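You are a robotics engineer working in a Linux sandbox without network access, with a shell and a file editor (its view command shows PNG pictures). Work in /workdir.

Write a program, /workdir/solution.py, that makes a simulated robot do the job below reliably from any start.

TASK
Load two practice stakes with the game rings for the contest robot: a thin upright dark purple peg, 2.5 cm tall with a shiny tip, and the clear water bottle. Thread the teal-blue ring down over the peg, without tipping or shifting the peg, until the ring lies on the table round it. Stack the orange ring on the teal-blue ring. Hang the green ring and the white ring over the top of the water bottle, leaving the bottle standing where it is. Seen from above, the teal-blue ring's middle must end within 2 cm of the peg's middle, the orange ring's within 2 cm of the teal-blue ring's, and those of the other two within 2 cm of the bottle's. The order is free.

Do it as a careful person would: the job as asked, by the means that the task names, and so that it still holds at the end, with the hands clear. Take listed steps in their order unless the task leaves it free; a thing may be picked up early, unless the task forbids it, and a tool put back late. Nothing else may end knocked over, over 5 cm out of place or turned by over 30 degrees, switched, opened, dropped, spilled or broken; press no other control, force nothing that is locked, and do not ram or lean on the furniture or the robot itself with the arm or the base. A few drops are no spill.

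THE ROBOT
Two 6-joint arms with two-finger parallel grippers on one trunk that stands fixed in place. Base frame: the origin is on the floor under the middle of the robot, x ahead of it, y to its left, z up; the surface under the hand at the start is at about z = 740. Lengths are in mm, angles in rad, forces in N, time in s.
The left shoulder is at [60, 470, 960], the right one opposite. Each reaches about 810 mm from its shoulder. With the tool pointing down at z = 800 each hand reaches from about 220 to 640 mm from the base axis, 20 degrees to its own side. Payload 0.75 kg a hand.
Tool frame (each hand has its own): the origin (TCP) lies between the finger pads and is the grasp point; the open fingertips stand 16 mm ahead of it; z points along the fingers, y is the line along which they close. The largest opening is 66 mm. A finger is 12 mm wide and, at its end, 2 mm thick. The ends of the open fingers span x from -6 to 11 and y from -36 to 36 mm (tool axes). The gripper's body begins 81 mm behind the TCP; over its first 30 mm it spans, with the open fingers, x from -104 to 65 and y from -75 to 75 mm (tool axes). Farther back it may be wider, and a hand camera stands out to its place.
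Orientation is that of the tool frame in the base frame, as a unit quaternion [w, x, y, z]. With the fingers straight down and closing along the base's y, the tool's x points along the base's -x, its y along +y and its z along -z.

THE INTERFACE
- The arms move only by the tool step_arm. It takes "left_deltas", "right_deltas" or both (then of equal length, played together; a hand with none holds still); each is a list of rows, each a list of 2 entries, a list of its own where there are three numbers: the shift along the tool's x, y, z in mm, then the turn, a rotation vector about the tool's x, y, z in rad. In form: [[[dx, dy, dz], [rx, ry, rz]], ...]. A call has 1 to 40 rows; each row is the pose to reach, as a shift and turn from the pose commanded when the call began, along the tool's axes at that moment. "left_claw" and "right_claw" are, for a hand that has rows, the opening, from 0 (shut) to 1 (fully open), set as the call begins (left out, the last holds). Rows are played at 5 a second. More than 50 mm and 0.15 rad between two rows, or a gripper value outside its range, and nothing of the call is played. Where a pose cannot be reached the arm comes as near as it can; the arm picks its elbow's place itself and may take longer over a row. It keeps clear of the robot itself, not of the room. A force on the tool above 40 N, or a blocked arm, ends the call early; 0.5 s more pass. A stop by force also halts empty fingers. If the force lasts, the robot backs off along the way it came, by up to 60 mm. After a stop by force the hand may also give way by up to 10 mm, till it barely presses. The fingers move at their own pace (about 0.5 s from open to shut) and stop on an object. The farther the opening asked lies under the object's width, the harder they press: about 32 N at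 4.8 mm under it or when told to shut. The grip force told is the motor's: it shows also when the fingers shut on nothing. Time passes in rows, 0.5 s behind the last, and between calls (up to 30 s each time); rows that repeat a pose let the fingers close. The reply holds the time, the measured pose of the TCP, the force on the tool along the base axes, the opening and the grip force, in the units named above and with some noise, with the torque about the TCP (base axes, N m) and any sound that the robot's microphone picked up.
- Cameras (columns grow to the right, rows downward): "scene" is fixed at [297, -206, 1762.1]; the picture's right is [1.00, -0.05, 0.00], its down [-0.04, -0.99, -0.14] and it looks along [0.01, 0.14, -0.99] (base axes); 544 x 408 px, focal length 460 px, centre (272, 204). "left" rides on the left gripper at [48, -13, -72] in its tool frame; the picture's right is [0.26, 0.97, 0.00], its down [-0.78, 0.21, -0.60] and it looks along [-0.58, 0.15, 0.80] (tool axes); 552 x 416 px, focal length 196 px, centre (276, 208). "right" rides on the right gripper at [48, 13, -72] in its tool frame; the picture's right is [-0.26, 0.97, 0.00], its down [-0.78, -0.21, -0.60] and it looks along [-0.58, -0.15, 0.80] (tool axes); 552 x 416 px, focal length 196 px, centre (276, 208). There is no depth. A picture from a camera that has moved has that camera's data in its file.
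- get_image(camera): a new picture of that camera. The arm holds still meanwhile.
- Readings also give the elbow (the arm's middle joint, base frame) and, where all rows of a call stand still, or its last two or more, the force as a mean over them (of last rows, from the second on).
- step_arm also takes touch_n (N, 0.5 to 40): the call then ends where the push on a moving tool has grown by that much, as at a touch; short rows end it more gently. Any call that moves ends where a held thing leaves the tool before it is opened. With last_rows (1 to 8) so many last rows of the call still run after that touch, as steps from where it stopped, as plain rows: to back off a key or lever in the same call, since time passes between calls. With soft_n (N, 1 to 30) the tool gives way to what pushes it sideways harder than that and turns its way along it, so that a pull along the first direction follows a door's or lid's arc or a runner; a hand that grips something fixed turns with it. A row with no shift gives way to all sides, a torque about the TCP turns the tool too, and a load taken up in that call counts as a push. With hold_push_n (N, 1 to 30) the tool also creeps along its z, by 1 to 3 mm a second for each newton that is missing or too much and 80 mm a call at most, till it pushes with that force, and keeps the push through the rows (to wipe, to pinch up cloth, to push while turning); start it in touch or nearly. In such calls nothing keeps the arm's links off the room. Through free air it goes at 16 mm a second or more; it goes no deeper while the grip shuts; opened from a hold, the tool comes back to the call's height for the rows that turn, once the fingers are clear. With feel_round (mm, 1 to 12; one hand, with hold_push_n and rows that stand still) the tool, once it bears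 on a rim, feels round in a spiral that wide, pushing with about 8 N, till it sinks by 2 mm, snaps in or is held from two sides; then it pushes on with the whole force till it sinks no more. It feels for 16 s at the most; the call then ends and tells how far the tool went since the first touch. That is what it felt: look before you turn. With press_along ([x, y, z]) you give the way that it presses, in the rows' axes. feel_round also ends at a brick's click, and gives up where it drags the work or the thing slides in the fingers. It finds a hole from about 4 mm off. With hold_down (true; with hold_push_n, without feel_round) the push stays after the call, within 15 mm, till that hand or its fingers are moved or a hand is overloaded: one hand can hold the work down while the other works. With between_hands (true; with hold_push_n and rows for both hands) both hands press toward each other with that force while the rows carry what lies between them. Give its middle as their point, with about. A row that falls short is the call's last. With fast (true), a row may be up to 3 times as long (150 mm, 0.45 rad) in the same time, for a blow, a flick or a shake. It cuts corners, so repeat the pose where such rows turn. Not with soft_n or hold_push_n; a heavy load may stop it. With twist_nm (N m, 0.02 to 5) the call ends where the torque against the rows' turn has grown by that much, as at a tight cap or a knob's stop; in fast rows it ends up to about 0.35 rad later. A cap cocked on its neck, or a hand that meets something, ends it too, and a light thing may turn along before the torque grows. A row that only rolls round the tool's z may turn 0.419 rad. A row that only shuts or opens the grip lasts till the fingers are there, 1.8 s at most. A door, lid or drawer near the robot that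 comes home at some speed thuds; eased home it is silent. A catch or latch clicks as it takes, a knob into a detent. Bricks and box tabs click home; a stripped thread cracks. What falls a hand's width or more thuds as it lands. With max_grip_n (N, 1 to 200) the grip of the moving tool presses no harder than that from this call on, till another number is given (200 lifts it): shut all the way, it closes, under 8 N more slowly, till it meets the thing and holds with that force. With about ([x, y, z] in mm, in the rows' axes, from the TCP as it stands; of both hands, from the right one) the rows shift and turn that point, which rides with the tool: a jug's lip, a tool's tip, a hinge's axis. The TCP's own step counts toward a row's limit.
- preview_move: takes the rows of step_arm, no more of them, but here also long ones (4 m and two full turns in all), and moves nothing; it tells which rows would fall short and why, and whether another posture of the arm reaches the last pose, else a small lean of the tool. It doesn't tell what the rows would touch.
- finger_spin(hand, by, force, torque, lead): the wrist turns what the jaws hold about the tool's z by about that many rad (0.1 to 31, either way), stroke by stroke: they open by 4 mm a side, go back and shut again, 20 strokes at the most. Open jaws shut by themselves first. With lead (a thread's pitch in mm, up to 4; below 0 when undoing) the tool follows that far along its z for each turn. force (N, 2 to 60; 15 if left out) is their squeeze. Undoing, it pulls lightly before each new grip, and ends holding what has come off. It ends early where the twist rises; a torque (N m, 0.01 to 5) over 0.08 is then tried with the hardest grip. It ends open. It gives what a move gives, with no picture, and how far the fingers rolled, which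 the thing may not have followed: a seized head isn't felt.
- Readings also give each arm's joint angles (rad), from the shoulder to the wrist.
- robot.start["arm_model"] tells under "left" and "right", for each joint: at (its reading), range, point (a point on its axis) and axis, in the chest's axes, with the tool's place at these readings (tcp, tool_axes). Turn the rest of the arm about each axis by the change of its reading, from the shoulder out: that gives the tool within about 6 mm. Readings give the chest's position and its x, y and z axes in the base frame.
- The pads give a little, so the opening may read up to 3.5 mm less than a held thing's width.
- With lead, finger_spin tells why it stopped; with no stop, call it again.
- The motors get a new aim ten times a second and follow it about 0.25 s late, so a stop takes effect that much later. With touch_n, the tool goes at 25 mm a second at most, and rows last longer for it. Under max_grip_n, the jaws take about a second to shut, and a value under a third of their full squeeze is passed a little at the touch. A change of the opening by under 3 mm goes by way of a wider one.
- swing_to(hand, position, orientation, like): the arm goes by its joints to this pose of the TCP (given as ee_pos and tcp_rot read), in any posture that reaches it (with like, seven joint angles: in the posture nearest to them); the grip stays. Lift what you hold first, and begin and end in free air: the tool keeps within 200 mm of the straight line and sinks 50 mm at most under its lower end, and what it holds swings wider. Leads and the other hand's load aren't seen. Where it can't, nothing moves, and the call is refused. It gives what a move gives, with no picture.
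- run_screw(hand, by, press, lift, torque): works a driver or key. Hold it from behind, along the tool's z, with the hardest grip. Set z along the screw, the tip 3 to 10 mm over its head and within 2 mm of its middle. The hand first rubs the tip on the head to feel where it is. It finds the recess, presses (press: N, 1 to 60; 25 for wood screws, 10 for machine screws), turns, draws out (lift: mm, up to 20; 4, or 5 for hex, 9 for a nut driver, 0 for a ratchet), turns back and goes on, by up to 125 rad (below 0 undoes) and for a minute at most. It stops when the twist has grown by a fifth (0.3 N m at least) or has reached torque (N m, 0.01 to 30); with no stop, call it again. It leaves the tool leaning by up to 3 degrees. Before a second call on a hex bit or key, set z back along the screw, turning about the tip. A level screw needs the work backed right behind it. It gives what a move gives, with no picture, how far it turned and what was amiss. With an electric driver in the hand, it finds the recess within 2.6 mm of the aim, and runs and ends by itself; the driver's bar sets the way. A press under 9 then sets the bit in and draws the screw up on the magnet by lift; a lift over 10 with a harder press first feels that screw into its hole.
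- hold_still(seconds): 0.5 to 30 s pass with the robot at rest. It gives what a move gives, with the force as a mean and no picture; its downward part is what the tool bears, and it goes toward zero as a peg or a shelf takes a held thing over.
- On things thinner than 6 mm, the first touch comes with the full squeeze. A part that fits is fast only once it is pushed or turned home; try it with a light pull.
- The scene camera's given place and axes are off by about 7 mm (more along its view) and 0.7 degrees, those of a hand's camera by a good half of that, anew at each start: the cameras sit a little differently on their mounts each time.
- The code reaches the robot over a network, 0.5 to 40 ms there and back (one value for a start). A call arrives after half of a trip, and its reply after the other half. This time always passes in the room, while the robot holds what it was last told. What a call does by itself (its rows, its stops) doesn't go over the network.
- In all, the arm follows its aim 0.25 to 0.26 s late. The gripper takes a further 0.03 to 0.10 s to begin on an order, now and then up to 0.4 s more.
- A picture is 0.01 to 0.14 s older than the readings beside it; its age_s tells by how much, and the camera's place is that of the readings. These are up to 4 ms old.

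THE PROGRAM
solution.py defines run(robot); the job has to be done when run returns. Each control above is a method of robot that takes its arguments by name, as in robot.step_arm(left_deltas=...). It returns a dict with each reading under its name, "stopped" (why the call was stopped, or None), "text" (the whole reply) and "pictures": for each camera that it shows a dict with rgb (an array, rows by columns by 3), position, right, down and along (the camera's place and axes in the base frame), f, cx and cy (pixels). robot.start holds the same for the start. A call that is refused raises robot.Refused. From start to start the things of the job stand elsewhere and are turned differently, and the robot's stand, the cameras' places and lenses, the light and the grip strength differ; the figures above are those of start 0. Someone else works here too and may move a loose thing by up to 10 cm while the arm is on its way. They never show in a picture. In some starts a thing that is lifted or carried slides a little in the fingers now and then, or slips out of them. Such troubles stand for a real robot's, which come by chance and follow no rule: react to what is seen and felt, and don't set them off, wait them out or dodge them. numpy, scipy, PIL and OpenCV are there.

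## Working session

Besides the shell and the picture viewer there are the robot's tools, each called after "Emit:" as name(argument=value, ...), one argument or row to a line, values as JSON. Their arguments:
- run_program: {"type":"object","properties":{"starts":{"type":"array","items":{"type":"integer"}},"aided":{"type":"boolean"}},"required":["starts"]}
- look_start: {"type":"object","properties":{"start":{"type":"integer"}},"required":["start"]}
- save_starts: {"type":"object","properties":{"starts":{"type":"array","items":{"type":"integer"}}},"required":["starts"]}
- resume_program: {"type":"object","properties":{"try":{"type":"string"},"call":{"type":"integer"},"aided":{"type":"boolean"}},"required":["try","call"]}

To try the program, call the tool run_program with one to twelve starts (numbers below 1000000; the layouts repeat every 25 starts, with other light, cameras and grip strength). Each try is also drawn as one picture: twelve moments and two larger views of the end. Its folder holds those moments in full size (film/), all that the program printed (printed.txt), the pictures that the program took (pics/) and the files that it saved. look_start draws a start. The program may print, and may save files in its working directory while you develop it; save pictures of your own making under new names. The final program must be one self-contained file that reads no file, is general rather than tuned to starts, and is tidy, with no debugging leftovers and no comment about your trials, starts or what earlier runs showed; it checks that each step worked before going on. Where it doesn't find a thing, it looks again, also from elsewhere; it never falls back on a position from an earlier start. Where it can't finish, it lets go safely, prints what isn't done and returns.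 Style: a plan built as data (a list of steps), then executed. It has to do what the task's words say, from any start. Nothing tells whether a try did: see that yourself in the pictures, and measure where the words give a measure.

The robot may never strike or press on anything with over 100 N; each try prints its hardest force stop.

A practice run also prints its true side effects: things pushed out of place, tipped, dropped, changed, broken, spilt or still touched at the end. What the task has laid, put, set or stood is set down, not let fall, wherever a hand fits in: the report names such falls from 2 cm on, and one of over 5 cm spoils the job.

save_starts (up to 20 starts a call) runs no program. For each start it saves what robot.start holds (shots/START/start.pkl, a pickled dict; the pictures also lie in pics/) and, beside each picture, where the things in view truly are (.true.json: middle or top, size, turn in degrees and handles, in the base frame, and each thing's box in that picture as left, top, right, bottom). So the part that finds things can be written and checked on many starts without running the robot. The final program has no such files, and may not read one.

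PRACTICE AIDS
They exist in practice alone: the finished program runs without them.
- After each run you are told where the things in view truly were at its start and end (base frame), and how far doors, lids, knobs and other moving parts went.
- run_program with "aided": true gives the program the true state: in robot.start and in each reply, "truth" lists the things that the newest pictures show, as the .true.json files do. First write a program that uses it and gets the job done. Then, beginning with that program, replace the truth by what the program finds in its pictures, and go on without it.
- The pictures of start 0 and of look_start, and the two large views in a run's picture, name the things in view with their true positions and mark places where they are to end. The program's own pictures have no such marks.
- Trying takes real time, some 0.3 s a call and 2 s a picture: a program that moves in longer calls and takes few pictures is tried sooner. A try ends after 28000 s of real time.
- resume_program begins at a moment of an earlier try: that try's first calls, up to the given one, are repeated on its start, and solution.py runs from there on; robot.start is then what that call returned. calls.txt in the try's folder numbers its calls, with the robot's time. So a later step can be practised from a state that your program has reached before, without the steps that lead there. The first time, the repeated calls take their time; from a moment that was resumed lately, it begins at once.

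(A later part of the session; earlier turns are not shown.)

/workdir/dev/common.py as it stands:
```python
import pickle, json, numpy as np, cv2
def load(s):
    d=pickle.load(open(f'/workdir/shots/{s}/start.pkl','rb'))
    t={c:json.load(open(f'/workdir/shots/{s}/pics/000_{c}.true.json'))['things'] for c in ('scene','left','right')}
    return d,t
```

View /workdir/dev/h.png

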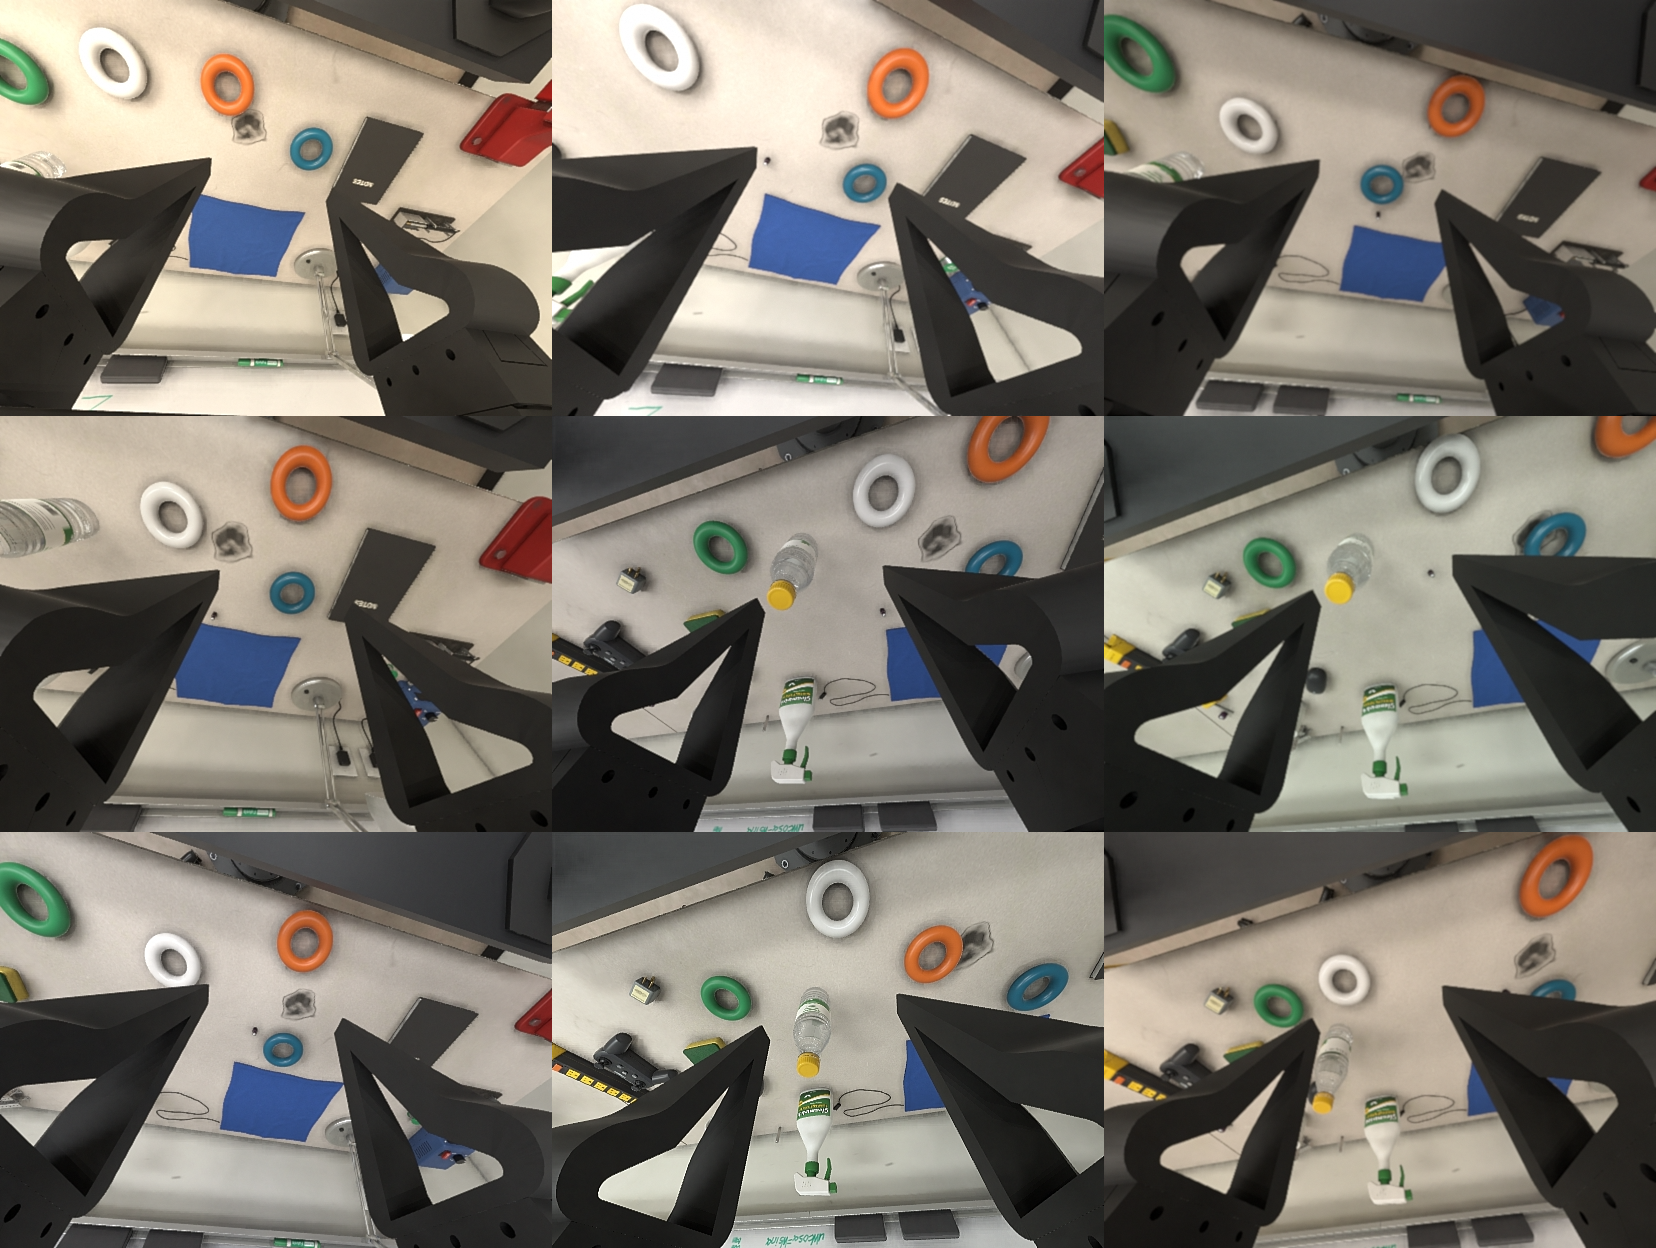

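```bash
cd /workdir; python3 - <<'E'
import sys; sys.path.insert(0,'dev')
from common import *
from scipy.spatial.transform import Rotation as Ro
np.set_printoptions(precision=2,suppress=True,linewidth=200)
for s in range(0,40,2):
    d,t=load(s)
    out=[]
    for h in ('left','right'):
        q=d[h+'_tcp_rot']; R=Ro.from_quat([*q[1:],q[0]]).as_matrix(); p=np.array(d[h+'_ee_pos'])
        c=d['pictures'][h]
        out+= [R.T@(c['position']-p), R.T@c['along'], c['f'], c['rgb'].shape[:2]]
    print(s,*out,d['pictures']['scene']['rgb'].shape, d['chest position'])
ims=[]
for s,c,nm in [(4,'scene','water bottle'),(6,'scene','water bottle'),(7,'scene','water bottle'),(18,'scene','water bottle'),(32,'scene','water bottle'),(10,'scene','water bottle'),(4,'scene','stepped spacer stack'),(6,'scene','stepped spacer stack')]:
    d,t=load(s)
    b=[x for x in t[c] if x['name']==nm][0]['box']
    cx,cy=(b[0]+b[2])//2,(b[1]+b[3])//2
    w=55 if nm[0]=='w' else 14
    im=cv2.getRectSubPix(d['pictures'][c]['rgb'],(2*w,2*w),(cx,cy))
    ims.append(cv2.resize(im,(400,400),interpolation=cv2.INTER_CUBIC))
cv2.imwrite('dev/h.png',np.vstack([np.hstack(ims[:4]),np.hstack(ims[4:])])[...,::-1])
E
```

```text
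0 [ 47.71 -12.18 -71.74] [-0.58  0.15  0.8 ] 195.9 (416, 552) [ 48.51  13.81 -72.72] [-0.58 -0.15  0.8 ] 195.9 (416, 552) (408, 544, 3) [0.1, 0.2, 960.0]
2 [ 47.71 -12.52 -71.72] [-0.58  0.15  0.8 ] 195.9 (416, 552) [ 48.14  13.67 -72.45] [-0.58 -0.15  0.8 ] 195.9 (416, 552) (408, 544, 3) [0.0, 0.0, 960.1]
4 [ 48.16 -11.93 -71.96] [-0.58  0.15  0.8 ] 195.9 (416, 552) [ 48.76  13.37 -72.84] [-0.57 -0.15  0.8 ] 195.9 (416, 552) (408, 544, 3) [0.1, 0.2, 960.0]
6 [ 48.65 -11.92 -71.41] [-0.58  0.15  0.8 ] 195.9 (416, 552) [ 49.31  13.07 -72.74] [-0.58 -0.15  0.8 ] 195.9 (416, 552) (408, 544, 3) [0.0, -0.1, 960.1]
8 [ 48.73 -12.33 -71.71] [-0.58  0.15  0.8 ] 195.9 (416, 552) [ 49.24  13.02 -72.61] [-0.58 -0.15  0.8 ] 195.9 (416, 552) (408, 544, 3) [0.1, -0.0, 960.0]
10 [ 48.98 -12.71 -71.86] [-0.58  0.15  0.8 ] 195.9 (416, 552) [ 48.83  12.38 -72.34] [-0.58 -0.15  0.8 ] 195.9 (416, 552) (408, 544, 3) [-0.1, 0.1, 960.2]
12 [ 47.82 -12.67 -71.8 ] [-0.58  0.15  0.8 ] 195.9 (416, 552) [ 48.35  13.48 -72.61] [-0.58 -0.15  0.8 ] 195.9 (416, 552) (408, 544, 3) [-0.0, -0.2, 959.9]
14 [ 48.75 -12.56 -71.99] [-0.58  0.15  0.8 ] 195.9 (416, 552) [ 48.91  12.07 -72.98] [-0.58 -0.15  0.8 ] 195.9 (416, 552) (408, 544, 3) [0.2, -0.1, 960.1]
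16 [ 47.56 -12.38 -71.94] [-0.58  0.15  0.8 ] 195.9 (416, 552) [ 48.14  13.43 -72.68] [-0.58 -0.15  0.8 ] 195.9 (416, 552) (408, 544, 3) [0.0, -0.3, 960.0]
18 [ 48.23 -11.93 -71.51] [-0.58  0.15  0.8 ] 195.9 (416, 552) [ 49.28  13.47 -72.75] [-0.58 -0.15  0.8 ] 195.9 (416, 552) (408, 544, 3) [0.0, 0.0, 960.0]
20 [ 47.6  -13.22 -71.52] [-0.58  0.15  0.8 ] 195.9 (416, 552) [ 47.59  13.22 -72.62] [-0.58 -0.15  0.8 ] 195.9 (416, 552) (408, 544, 3) [-0.1, 0.1, 960.0]
22 [ 49.17 -12.49 -71.34] [-0.58  0.15  0.8 ] 195.9 (416, 552) [ 49.29  12.52 -72.91] [-0.58 -0.16  0.8 ] 195.9 (416, 552) (408, 544, 3) [0.0, 0.1, 960.0]
24 [ 48.9  -12.98 -71.44] [-0.58  0.15  0.8 ] 195.9 (416, 552) [ 48.54  11.77 -72.63] [-0.58 -0.15  0.8 ] 195.9 (416, 552) (408, 544, 3) [-0.0, -0.0, 959.9]
26 [ 50.   -13.13 -70.81] [-0.58  0.15  0.8 ] 195.9 (416, 552) [ 48.88  12.22 -72.71] [-0.58 -0.15  0.8 ] 195.9 (416, 552) (408, 544, 3) [-0.0, 0.1, 960.0]
28 [ 48.79 -13.58 -71.74] [-0.58  0.15  0.8 ] 195.9 (416, 552) [ 48.17  11.77 -72.53] [-0.58 -0.15  0.8 ] 195.9 (416, 552) (408, 544, 3) [0.0, -0.1, 960.1]
30 [ 47.67 -12.57 -71.6 ] [-0.58  0.15  0.8 ] 195.9 (416, 552) [ 47.95  13.67 -72.46] [-0.58 -0.15  0.8 ] 195.9 (416, 552) (408, 544, 3) [0.1, -0.2, 959.9]
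32 [ 48.17 -12.43 -71.72] [-0.58  0.15  0.8 ] 195.9 (416, 552) [ 48.76  13.47 -72.84] [-0.58 -0.15  0.8 ] 195.9 (416, 552) (408, 544, 3) [0.1, -0.0, 960.0]
34 [ 48.97 -13.37 -71.49] [-0.58  0.15  0.8 ] 195.9 (416, 552) [ 47.91  12.07 -72.64] [-0.58 -0.15  0.8 ] 195.9 (416, 552) (408, 544, 3) [-0.0, -0.1, 960.0]
36 [ 47.61 -12.56 -71.89] [-0.58  0.15  0.8 ] 195.9 (416, 552) [ 48.51  13.62 -72.78] [-0.58 -0.15  0.8 ] 195.9 (416, 552) (408, 544, 3) [-0.1, -0.0, 959.9]
38 [ 50.24 -13.94 -70.41] [-0.58  0.15  0.8 ] 195.9 (416, 552) [ 48.01  12.21 -72.71] [-0.58 -0.15  0.8 ] 195.9 (416, 552) (408, 544, 3) [0.2, -0.1, 960.0]
```

View /workdir/dev/h.png

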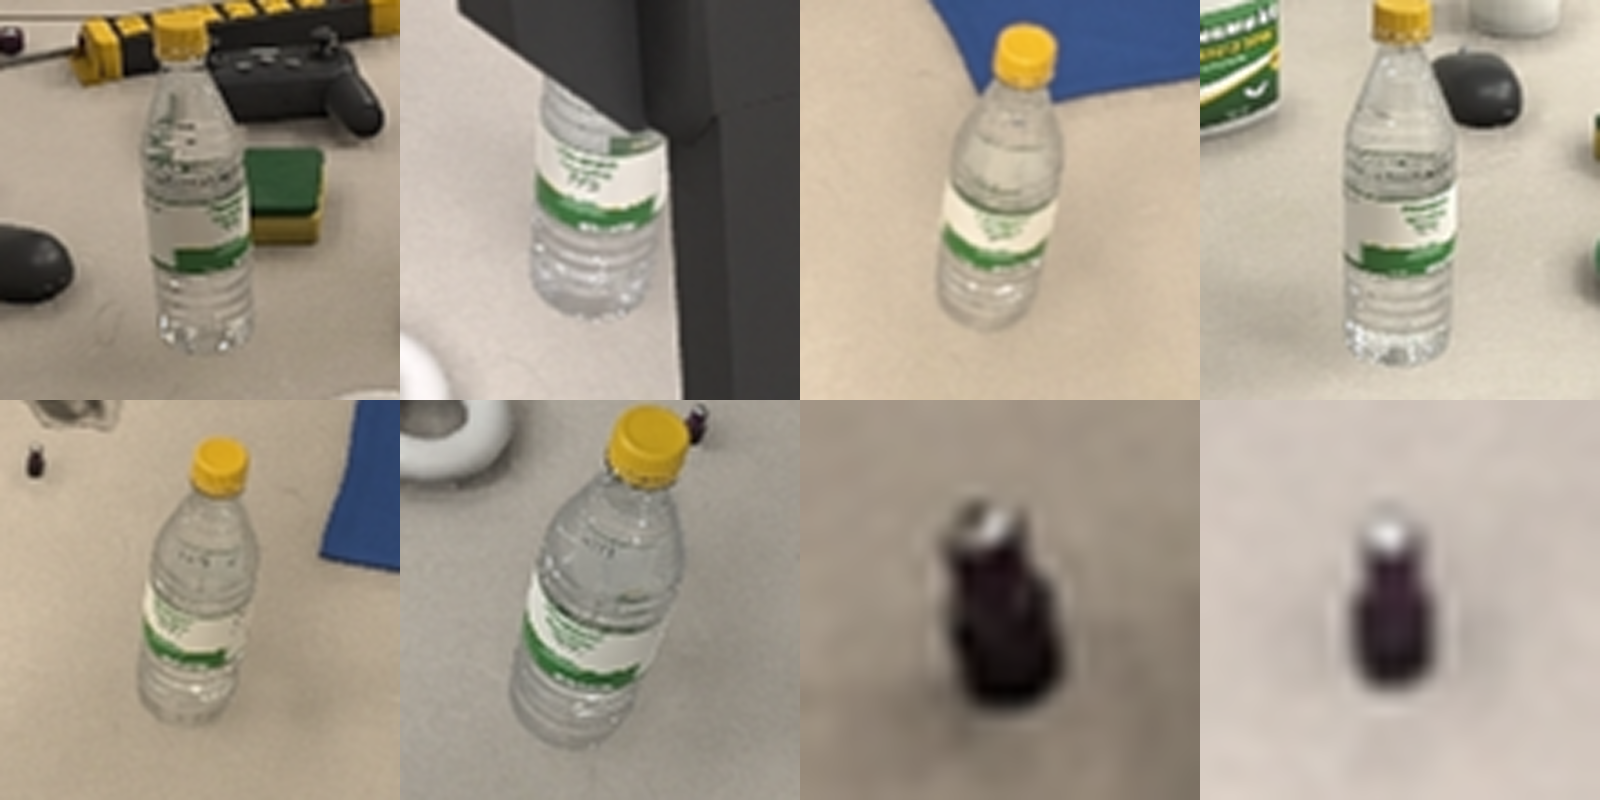

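```bash
cd /workdir; cat > dev/explore1.py <<'E'
import numpy as np, pickle
from scipy.spatial.transform import Rotation as Ro
np.set_printoptions(precision=1,suppress=True,linewidth=200)
def unit(v): return v/np.linalg.norm(v)
def grip_R(az,side,th,ps):
    u=np.array([np.cos(az),np.sin(az),0]); z=np.array([0,0,-1.]); y=side*u; x=np.cross(y,z)
    R=np.column_stack([x,y,z])
    return R@Ro.from_rotvec([-side*th,0,0]).as_matrix()@Ro.from_rotvec([0,ps,0]).as_matrix(),u
def run(robot):
    st={'r':robot.start}; log=[]
    def pose(h):
        q=st['r'][h+'_tcp_rot']; return np.array(st['r'][h+'_ee_pos']),Ro.from_quat([*q[1:],q[0]]).as_matrix()
    def move(h,p,R,step=30,**kw):
        p0,R0=pose(h); d=R0.T@(p-p0); w=Ro.from_matrix(R0.T@R).as_rotvec()
        n=int(max(1,np.ceil(np.linalg.norm(d)/step),np.ceil(np.linalg.norm(w)/.12)))
        rows=[[list(map(float,d*k/n)),list(map(float,w*k/n))] for k in range(1,n+1)]
        st['r']=robot.step_arm(**{h+'_deltas':rows},**kw)
        p1,R1=pose(h)
        print(h,'to',p,'err',p1-p,np.degrees(Ro.from_matrix(R1@R.T).as_rotvec()),st['r']['stopped'],st['r'][h+'_wrist_force'],st['r'][h+'_finger_gap'],st['r'][h+'_joint angles'],list(st['r'].get('pictures',{})),st['r']['clock'])
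    def go(h,p,R,**kw):
        move(h,p,R,**kw); move(h,p,R)
    def look(c,tag):
        r=robot.get_image(camera=c); log.append((tag,c,r,st['r']))
        if len(log)==1: print(r.keys(), r['text'])
        return r
    T=robot.start['truth']; print(T)
    rings=[np.array(t['centre']) for t in T if t['name']=='game ring']
    peg=[np.array(t['centre']) for t in T if t['name'].startswith('step')][0]
    lid=[np.array(t['centre']) for t in T if t['name']=='lid'][0]
    teal=max(rings,key=lambda c:c[0]+c[1])
    Z=np.array([0,0,1.])
    p,R=pose('right'); move('right',np.array([300,-420,1100.]),R)
    print(st['r']['text'])
    h='left'; sh=np.array([60,470,0.])
    az=lambda c:np.arctan2(*(c-sh)[1::-1])
    for side,th,ps,da in [(1,.35,0,0),(-1,.35,0,0),(-1,.35,.3,-.5)]:
        R,u=grip_R(az(teal)+da,side,th,ps)
        g=teal-37*u-R[:,2]*10
        go(h,g+Z*150,R,left_claw=.7); look(h,f'{side} {ps} 150')
        go(h,g+Z*80,R); look(h,f'{side} {ps} 80')
        go(h,g+Z*40,R); look(h,f'{side} {ps} 40'); look('scene','s')
        move(h,g+Z*150,R)
    pickle.dump(log,open('log.pkl','wb'))
E
cp dev/explore1.py solution.py
```

```text
(no output)
```

Emit:
run_program(
  starts=[4],
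  aided=true,
)

```text
start 4: the program ran to its end; ended at 32 s after 34 calls; force stops 0; side effects: none; picture: runs/003_start4/film.png
truly, at the start (base frame, mm): game ring middle [436.0, 132.0, 753.0], turned 4.0 degrees; side table top [560.0, 70.0, 740.0], turned -90.0 degrees; game ring middle [249.0, 229.0, 753.0], turned 172.0 degrees; game ring middle [292.0, -315.0, 753.0], turned 104.0 degrees; water bottle middle [485.0, -301.0, 846.0], turned -132.0 degrees; game ring middle [368.0, -150.0, 753.0], turned -73.0 degrees; stepped spacer stack middle [525.0, 142.0, 752.0], turned -90.0 degrees; lid middle [485.0, -301.0, 950.0], turned -132.0 degrees
truly, at the end (base frame, mm): game ring middle [436.0, 132.0, 753.0], turned 4.0 degrees; side table top [560.0, 70.0, 740.0], turned -90.0 degrees; game ring middle [249.0, 229.0, 753.0], turned 172.0 degrees; game ring middle [292.0, -315.0, 753.0], turned 104.0 degrees; water bottle middle [485.0, -301.0, 846.0], turned -132.0 degrees; game ring middle [368.0, -150.0, 753.0], turned -73.0 degrees; stepped spacer stack middle [525.0, 142.0, 752.0], turned -90.0 degrees; lid middle [485.0, -301.0, 950.0], turned -132.0 degrees; outlet tester middle [296.0, -441.0, 753.0], turned -60.0 degrees; microfibre cloth middle [746.0, 239.0, 743.0], its own corners [[581.0, 408.0, 743.0], [578.0, 85.0, 744.0], [901.0, 76.0, 743.0], [903.0, 399.0, 745.0]], 100% lying open; sponge middle [450.0, -465.0, 756.0]; lift stick middle [426.0, -663.0, 797.0], turned to -0.0 degrees (shut -24.0, open 24.0); game controller middle [467.0, -628.0, 759.0], turned -170.0 degrees
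truly, parts that move: lift stick turns from -24 (shut) to 24 (open) degrees: -0 at the start, -0 to -0 on the way, -0 at the end; surface cleaner trigger turns from 0 (shut) to 20 (open) degrees: -0 at the start, -0 to -0 on the way, -0 at the end
0.9 -1.3  0.2] [-0.1 -0.1 -0.2] None [3.8, -3.2, 5.4] 46.2 [0.737, 0.456, 0.0, 1.906, -0.003, 0.428, -1.569] [] 10.8
left to [405.9 159.  802.4] err [-0.9 -0.9 -0.9] [-0.2 -0.1 -0.2] None [0.2, 1.0, 3.1] 46.2 [0.735, 0.457, 0.0, 1.909, 0.002, 0.422, -1.574] [] 11.7
left to [405.9 159.  912.4] err [ -4.7   4.9 -20.4] [1.6 1.8 0.1] None [-2.4, 1.0, -8.2] 46.2 [0.731, 0.274, 0.0, 1.822, 0.002, 0.738, -1.573] [] 13.1
left to [405.9 159.  912.4] err [ 0.8  1.3 -0.5] [ 0.4  0.  -0.1] None [-1.2, 3.2, -9.1] 46.2 [0.73, 0.244, 0.0, 1.801, -0.002, 0.752, 1.567] [] 19.1
left to [405.9 159.  912.4] err [0.4 0.4 0.7] [0.1 0.3 0.4] None [1.6, -0.5, -7.2] 46.2 [0.73, 0.243, 0.0, 1.798, 0.003, 0.754, 1.573] [] 19.8
left to [405.9 159.  842.4] err [ 6.5 -6.1 21.3] [-1.8 -1.8  0.2] None [3.9, -2.2, 6.1] 46.2 [0.733, 0.333, 0.0, 1.866, 0.002, 0.55, 1.574] [] 21.0
left to [405.9 159.  842.4] err [ 1.  -0.8 -0.2] [-0.1 -0.3 -0.2] None [3.3, -2.8, 5.3] 46.2 [0.733, 0.37, 0.0, 1.883, -0.002, 0.534, 1.569] [] 21.7
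left to [405.9 159.  802.4] err [-0.5  0.5 -0.3] [ 0.1  0.  -0. ] None [3.8, -2.6, 5.3] 46.2 [0.733, 0.456, 0.0, 1.908, -0.002, 0.431, 1.571] [] 22.7
left to [405.9 159.  802.4] err [-0.6  0.4 -1. ] [ 0.1  0.  -0. ] None [-0.4, 1.1, 4.6] 46.2 [0.733, 0.457, 0.0, 1.908, -0.002, 0.428, 1.573] [] 23.4
left to [405.9 159.  912.4] err [ -5.5   3.  -20.6] [ 1.7  1.7 -0.1] None [-1.4, 2.8, -8.2] 46.2 [0.735, 0.274, 0.0, 1.82, 0.0, 0.737, 1.569] [] 24.8
left to [425.4 171.  912. ] err [ 0.5 -0.8 15.6] [-1.2 -1.6  0.1] None [-15.7, 7.3, -2.1] 46.2 [0.497, 0.393, 0.0, 1.546, 0.504, 1.168, 0.583] [] 26.5
left to [425.4 171.  912. ] err [ 1.1 -1.2  2.7] [-0.3  0.3 -0.2] None [-12.8, 6.1, 0.0] 46.2 [0.497, 0.431, 0.0, 1.532, 0.503, 1.18, 0.585] [] 27.2
left to [425.4 171.  842. ] err [ 4.1 -0.2  3.7] [-0.2 -0.6 -0. ] None [4.3, -2.1, 5.4] 46.2 [0.496, 0.536, 0.0, 1.606, 0.543, 1.012, 0.48] [] 28.4
left to [425.4 171.  842. ] err [ 1.5  0.4 -0.4] [-0.  -0.1 -0. ] None [4.1, -1.6, 4.9] 46.2 [0.497, 0.541, 0.0, 1.614, 0.545, 1.009, 0.478] [] 29.1
left to [425.4 171.  802. ] err [-1.   0.  -0.1] [0.  0.2 0. ] None [5.1, -1.6, 4.1] 46.2 [0.499, 0.616, 0.0, 1.639, 0.581, 0.929, 0.421] [] 30.1
left to [425.4 171.  802. ] err [-1.8  0.2 -2.8] [ 0.2  0.4 -0. ] None [-7.0, 3.7, 5.0] 46.2 [0.501, 0.62, 0.0, 1.639, 0.581, 0.927, 0.421] [] 30.8
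left to [425.4 171.  912. ] err [ -5.2   0.8 -19.9] [ 0.8  2.1 -0.1] None [-3.1, 1.1, -8.1] 46.2 [0.501, 0.463, 0.0, 1.56, 0.506, 1.159, 0.578] [] 32.2
```

```bash
cd /workdir; ls runs/003_start4 runs/003_start4/pics | head -30; sed -n 2,32p runs/003_start4/printed.txt | cut -c1-260; python3 - <<'E'
import pickle,cv2,numpy as np
L=pickle.load(open('runs/003_start4/log.pkl','rb'))
ims=[l[2]['pictures'][l[1]]['rgb'] for l in L if l[1]!='scene']
cv2.imwrite('dev/h.png',np.vstack([np.hstack(ims[3*i:3*i+3]) for i in range(3)])[...,::-1])
ims=[l[2]['pictures'][l[1]]['rgb'] for l in L if l[1]=='scene']
cv2.imwrite('dev/h2.png',np.hstack(ims)[...,::-1])
E
```

```text
runs/003_start4:
calls.txt
film
film.png
log.pkl
pics
printed.txt
solution.py

runs/003_start4/pics:
000_left.json
000_left.png
000_right.json
000_right.png
000_scene.json
000_scene.png
005_left.json
005_left.png
008_left.json
008_left.png
011_left.json
011_left.png
012_scene.json
012_scene.png
017_left.json
017_left.png
020_left.json
020_left.png
023_left.json
023_left.png
right to [ 300. -420. 1100.] err [ 3.1  2.4 -1.2] [ 0.8  0.3 -0. ] None [12.4, 3.6, 6.8] 66.2 [0.208, -0.351, 0.0, 1.799, 0.005, 1.703, 0.204] [] 2.8
clock: 2.8
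left_ee_pos: [275.0, 93.6, 1076.2]
left_tcp_rot: [-0.002, 0.001, 1.0, 0.006]
left_wrist_force: [-4.0, 4.5, -3.5]
left_moment: [-0.27, -0.19, 0.05]
left_finger_gap: 66.0
left_finger_force: 0.1
left_joint angles: [1.052, 0.276, 0.0, 1.148, -0.002, 1.73, 1.051]
left_elbow: [128.7, 352.3, 1234.3]
right_ee_pos: [303.1, -417.6, 1098.8]
right_tcp_rot: [-0.005, -0.001, 1.0, 0.002]
right_wrist_force: [12.4, 3.6, 6.8]
right_moment: [0.13, -0.43, 0.0]
right_finger_gap: 66.2
right_finger_force: 0.0
right_joint angles: [0.208, -0.351, 0.0, 1.799, 0.005, 1.703, 0.204]
right_elbow: [16.4, -481.9, 1261.0]
right joints allow a turn about the tool's z of: [2.793, -3.142]
chest position: [0.1, 0.2, 960.0]
chest axes: [[1.0, 0.0, 0.0], [0.0, 1.0, 0.0], [0.0, 0.0, 1.0]]
left to [405.9 159.  912.4] err [ 0.3 -2.3  7.8] [-0.8 -0.3  0.3] None [2.0, -3.3, 5.8] 46.2 [0.735, 0.23, 0.0, 1.794, 0.002, 0.754, -1.564] [] 7.3
left to [405.9 159.  912.4] err [ 0.3 -0.3  0.2] [-0.1 -0.  -0.5] None [1.7, -3.8, 7.2] 46.2 [0.731, 0.243, 0.0, 1.803, 0.005, 0.745, -1.583] [] 8.0
dict_keys(['stopped', 'text', 'taken', 'truth', 'pictures']) taken
left to [405.9 159.  842.4] err [0.8 0.8 0.6] [ 0.2  0.2 -0. ] None [4.0, -1.6, 5.2] 46.2 [0.73, 0.368, 0.0, 1.878, 0.0, 0.55, -1.574] [] 9.2
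left to [405.9 159.  842.4] err [ 1.5  0.8 -1.1] [-0.1 -0.1  0.5] None [5.0, -2.0, 5.7] 46.2 [0.73, 0.37, 0.0, 1.885, -0.007, 0.534, -1.559] [] 9.9
left to [405.9 159.  802.4] err [-0.9 -1.3  0.2] [-0.1 -0.1 -0.2] None [3.8, -3.2, 5.4] 46.2 [0.737, 0.456, 0.0, 1.906, -0.003, 0.428, -1.569] [] 10.8
left to [405.9 159.  802.4] err [-0.9 -0.9 -0.9] [-0.2 -0.1 -0.2] None [0.2, 1.0, 3.1] 46.2 [0.735, 0.457, 0.0, 1.909, 0.002, 0.422, -1.574] [] 11.7
left to [405.9 159.  912.4] err [ -4.7   4.9 -20.4] [1.6 1.8 0.1] None [-2.4, 1.0, -8.2] 46.2 [0.731, 0.274, 0.0, 1.822, 0.002, 0.738, -1.573] [] 13.1
left to [405.9 159.  912.4] err [ 0.8  1.3 -0.5] [ 0.4  0.  -0.1] None [-1.2, 3.2, -9.1] 46.2 [0.73, 0.244, 0.0, 1.801, -0.002, 0.752, 1.567] [] 19.1
left to [405.9 159.  912.4] err [0.4 0.4 0.7] [0.1 0.3 0.4] None [1.6, -0.5, -7.2] 46.2 [0.73, 0.243, 0.0, 1.798, 0.003, 0.754, 1.573] [] 19.8
```

View /workdir/dev/h.png

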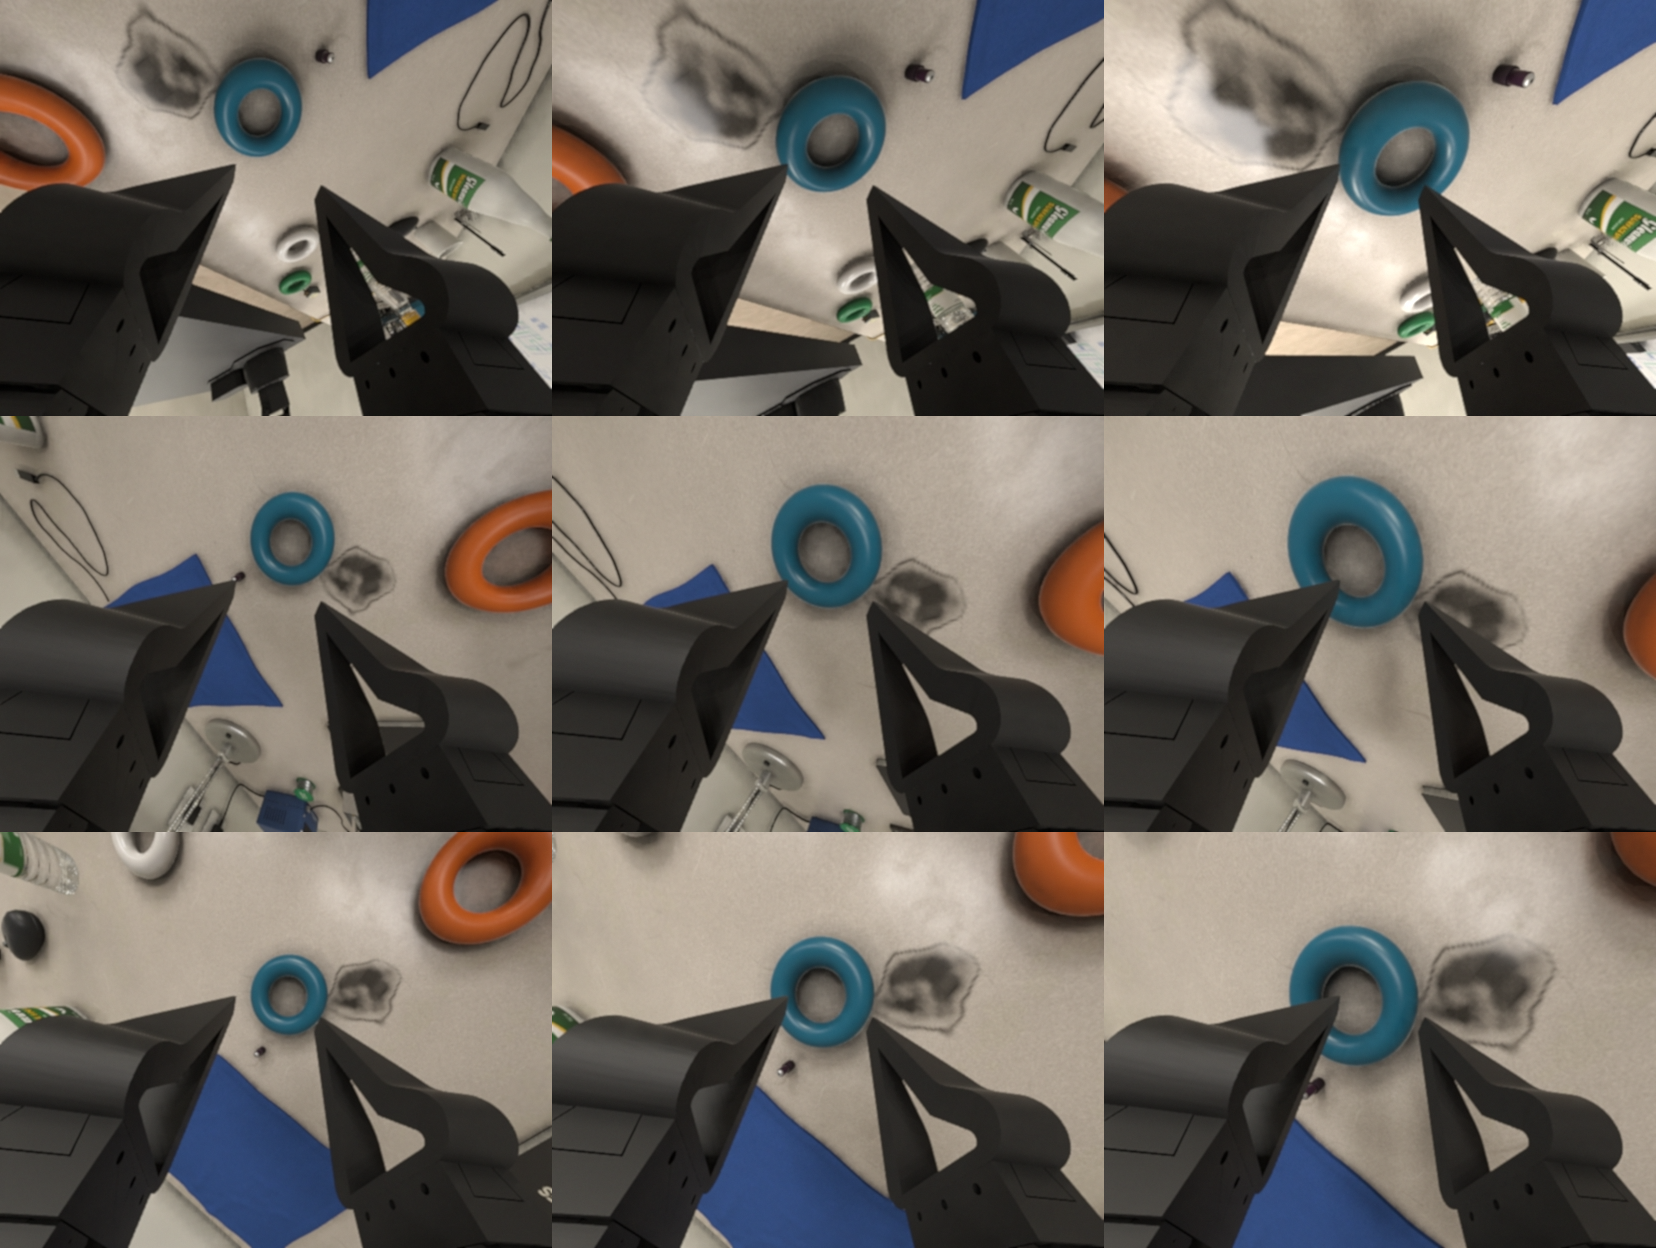

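View /workdir/dev/h2.png

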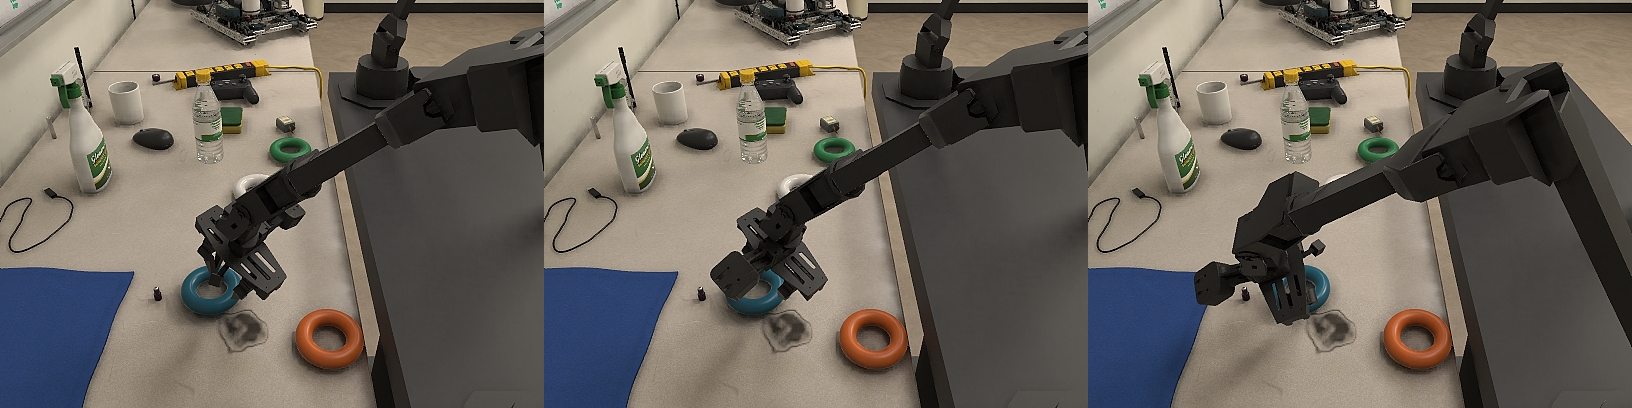

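```bash
cd /workdir; python3 - <<'E'
import sys; sys.path.insert(0,'dev')
from common import *
ims=[]
for s,c in [(1,'left'),(2,'left'),(12,'right'),(18,'right')]:
    im=load(s)[0]['pictures'][c]['rgb'][120:290,130:430]
    im=(255*(im/255.)**.55).astype(np.uint8)
    ims.append(cv2.resize(im,None,fx=2.7,fy=2.7,interpolation=cv2.INTER_CUBIC))
cv2.imwrite('dev/h.png',np.vstack([np.hstack(ims[:2]),np.hstack(ims[2:])])[...,::-1])
E
```

```text
(no output)
```

View /workdir/dev/h.png

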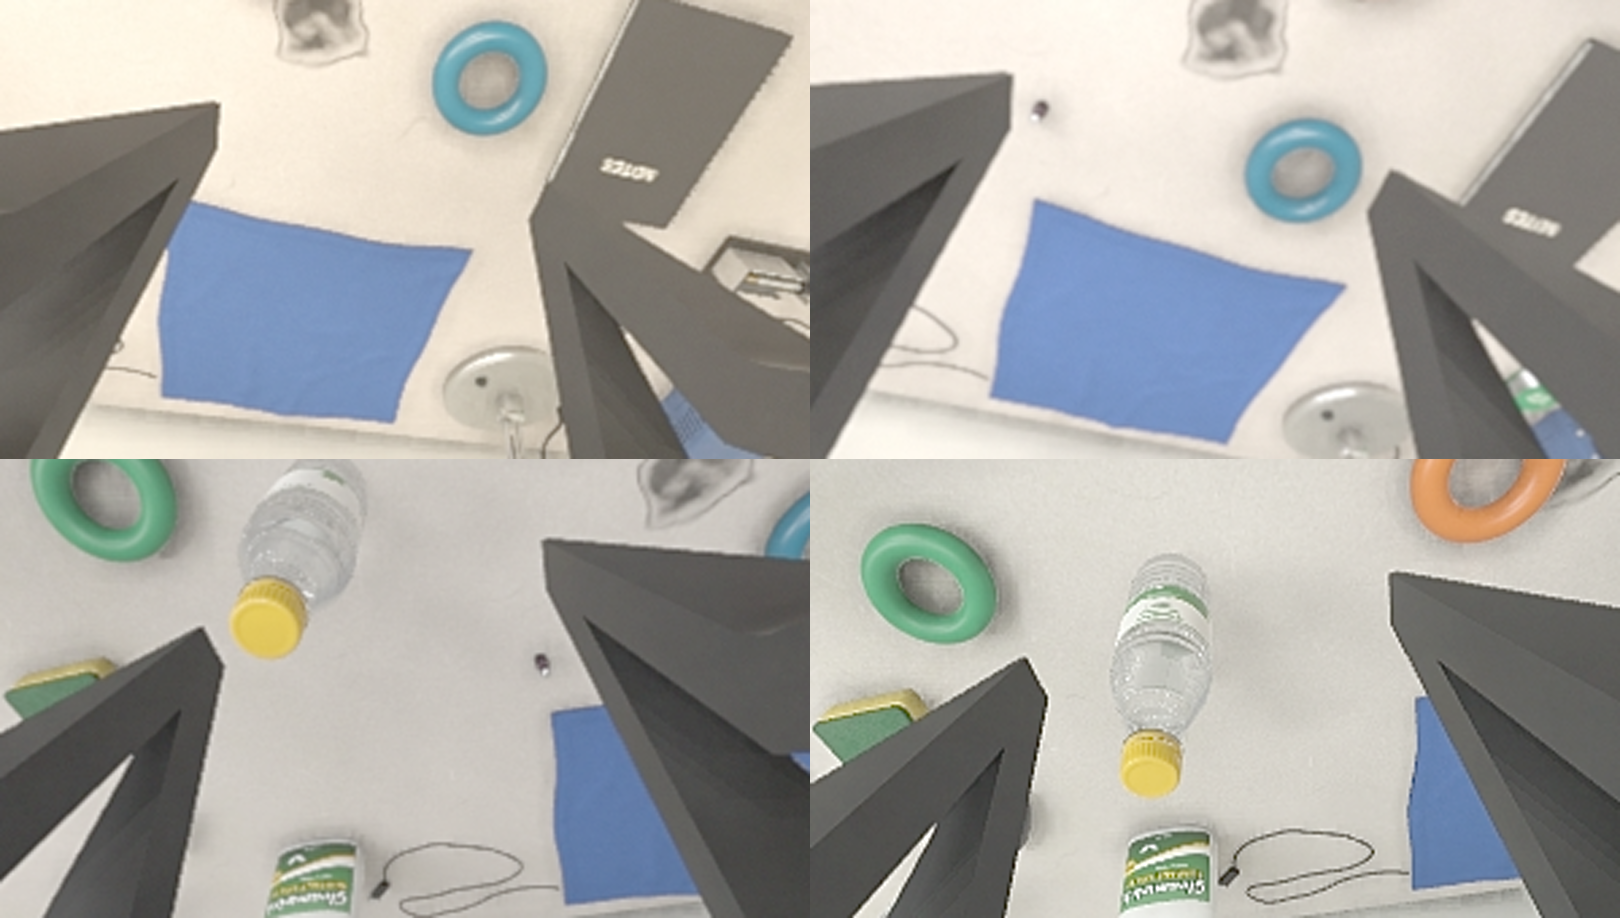

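```bash
cd /workdir; cat > dev/fingerfit.py <<'E'
import sys; sys.path.insert(0,'/workdir/dev')
from common import *
from scipy.spatial.transform import Rotation as Ro
from scipy.optimize import least_squares
from scipy.ndimage import map_coordinates as mc
np.set_printoptions(precision=2,suppress=True,linewidth=200)
def toolcam(r,c,h):
    q=r[h+'_tcp_rot']; R=Ro.from_quat([*q[1:],q[0]]).as_matrix(); p=np.array(r[h+'_ee_pos'])
    return R.T@(c['position']-p), np.array([c['right'],c['down'],c['along']])@R
def proj(P,o,M,f=195.9):
    q=(P-o)@M.T
    return q[...,:2]/q[...,2:]*f+[275.5,207.5]
def model(sh,g):
    xa,xb,xd,td,ta,xc,tc=sh
    segs=[]
    for s in(-1,1):
        A=np.array([xa,s*g/2,16]);B=np.array([xb,s*g/2,16]);D=np.array([xd,s*(g/2+td),-24]);A2=np.array([xa,s*(g/2+ta),16]);C=np.array([xc,s*(g/2+tc),-9])
        for a,b,t in((C,A2,np.linspace(0,.9,14)),(A,B,np.linspace(.25,.75,6)),(B,D,np.linspace(.08,1,14))):
            segs.append((a+t[:,None]*(b-a),np.tile((b-a)*-s/np.linalg.norm(b-a),(len(t),1))))
    return np.vstack([a for a,b in segs]),np.vstack([b for a,b in segs])
def pn(sh,g,o,M):
    P,T=model(sh,g); uv=proj(P,o,M); t=proj(P+.1*T,o,M)-uv; t/=np.linalg.norm(t,axis=-1,keepdims=True)
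    return uv,np.stack([t[...,1],-t[...,0]],-1)
def samp(im,uv): return mc(im,[uv[...,1],uv[...,0]],order=1,mode='nearest')
def edges(im,uv,n,w):
    s=np.arange(-w,w+.01,.5); pr=samp(im,uv[:,None]+s[None,:,None]*n[:,None])
    g=pr[:,2:]-pr[:,:-2]; k=np.clip(g.argmax(1),1,g.shape[1]-2); i=np.arange(len(k))
    a,b,c=g[i,k-1],g[i,k],g[i,k+1]; d=np.clip(.5*(a-c)/np.minimum(a-2*b+c,-1e-6),-1,1)
    return uv+n*(s[1:-1][k]+.5*d)[:,None], b>8
data=[]
for s in range(40):
    d,t=load(s)
    for h in('left','right'):
        o,M=toolcam(d,d['pictures'][h],h); o=np.array([48.5,-13 if h=='left' else 13,-72])
        data.append([cv2.GaussianBlur(d['pictures'][h]['rgb'].max(2).astype(np.float32),(0,0),.7),d[h+'_finger_gap'],o,M,np.zeros(6)])
L=pickle.load(open('/workdir/runs/003_start4/log.pkl','rb'))
sh=np.array([6,-6,-14,0,2,12,12.])
G=np.stack(np.meshgrid(*[np.arange(-14,15,2.)]*3),-1).reshape(-1,3)
def cam(D,x): return D[2]+x[:3], D[3]@Ro.from_rotvec(x[3:]/57.3).as_matrix()
for D in data:
    im,g,o,M,x=D; uv,n=pn(sh,g,(o+G)[:,None],M)
    im2=np.minimum(im,120)
    sc=(samp(im2,uv+3*n)-samp(im2,uv-3*n)).mean(1); x[:3]=G[sc.argmax()]
for it,w in enumerate([10,8,5,4,3,3]):
    obs=[]
    for D in data:
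        uv,n=pn(sh,D[1],*cam(D,D[4])); obs.append(edges(D[0],uv,n,w))
    def res1(sh,D,x,ob):
        uv,n=pn(sh,D[1],*cam(D,x)); return np.r_[((ob[0]-uv)*n).sum(1)*ob[1],x[:3]/5*.5,x[3:]/.4*.5]
    def res(v): return np.concatenate([res1(v[:7],D,v[7+6*i:13+6*i],obs[i]) for i,D in enumerate(data)])
    from scipy.sparse import lil_matrix
    m=74; S=lil_matrix((m*len(data),7+6*len(data))); S[:,:7]=1
    for i in range(len(data)): S[m*i:m*i+m,7+6*i:13+6*i]=1
    r=least_squares(res,np.r_[sh,np.concatenate([D[4] for D in data])],jac_sparsity=S,loss='soft_l1',f_scale=.5,max_nfev=25,x_scale='jac')
    sh=r.x[:7]; X=r.x[7:].reshape(-1,6)
    for D,x in zip(data,X): D[4]=x
    print(sh,np.median(abs(r.fun)),X.mean(0),X.std(0),flush=True)
print(X[:12]); print((np.array([D[3]@D[4][:3] for D in data])).std(0))
ims=[]
for i in (2,4,25,37):
    D=data[i]; uv,n=pn(sh,D[1],*cam(D,D[4])); im=cv2.resize(D[0][120:290,130:430],None,fx=2.7,fy=2.7).astype(np.uint8); im=cv2.cvtColor(im,cv2.COLOR_GRAY2BGR)
    for p in uv: cv2.circle(im,tuple(np.round((p-[130,120]+.5)*2.7-.5).astype(int)),2,(0,0,255),-1)
    ims.append(im)
cv2.imwrite('/workdir/dev/h.png',np.vstack([np.hstack(ims[:2]),np.hstack(ims[2:])]))
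E
time python3 dev/fingerfit.py
```

```text
[  6.94  -2.77 -16.75   3.7    2.16  12.41  12.  ] 0.11851919721155882 [-0.95  0.26 -0.74 -0.05 -0.02 -0.03] [3.43 2.38 4.25 0.25 0.22 0.25]
[  7.22  -2.3  -16.65   3.94   2.67  12.32  13.56] 0.10261271386706104 [-0.41  0.34 -1.02 -0.04 -0.   -0.09] [3.54 2.38 4.2  0.29 0.24 0.55]
[  7.31  -2.08 -16.5    3.96   2.99  12.58  13.43] 0.09270973128320886 [-0.21  0.41 -1.04 -0.06 -0.01 -0.13] [3.53 2.44 4.23 0.33 0.24 0.69]
[  7.44  -2.   -16.34   3.92   2.83  12.78  13.02] 0.0892964466112264 [-0.14  0.42 -1.03 -0.06 -0.   -0.14] [3.49 2.45 4.26 0.32 0.24 0.7 ]
[  7.51  -1.97 -16.27   3.9    2.69  12.81  13.04] 0.0868112023020557 [-0.1   0.45 -1.02 -0.08  0.   -0.15] [3.49 2.48 4.26 0.33 0.21 0.75]
[  7.52  -1.95 -16.27   3.9    2.72  12.8   13.09] 0.08519311569418958 [-0.09  0.45 -1.02 -0.08  0.   -0.15] [3.5  2.49 4.26 0.34 0.22 0.75]
[[ 2.11  2.17 -6.13 -0.12 -0.01  0.13]
 [-0.89 -1.35 -7.32  0.07  0.13 -0.06]
 [ 5.25  1.14 -5.64  0.09  0.04  0.01]
 [ 0.83  3.25  4.68 -0.03  0.14  0.12]
 [-3.91  1.59  4.92  0.07  0.24  0.12]
 [ 4.17  1.84 -0.58  0.09 -0.24 -0.26]
 [ 5.68 -2.22 -7.66 -0.13  0.06 -0.03]
 [-0.41  1.03  1.27 -0.01  0.13  0.21]
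 [ 4.84 -1.16 -4.27 -0.   -0.03 -0.02]
 [ 0.43  1.41  1.16 -0.41  0.06 -0.18]
 [-1.04 -1.08 -4.62  0.1  -0.01 -0.15]
 [-0.37 -5.38  0.68 -0.01 -0.   -0.17]]
[2.32 2.63 4.94]
real	0m32.644s
user	0m31.663s
sys	0m0.481s
```

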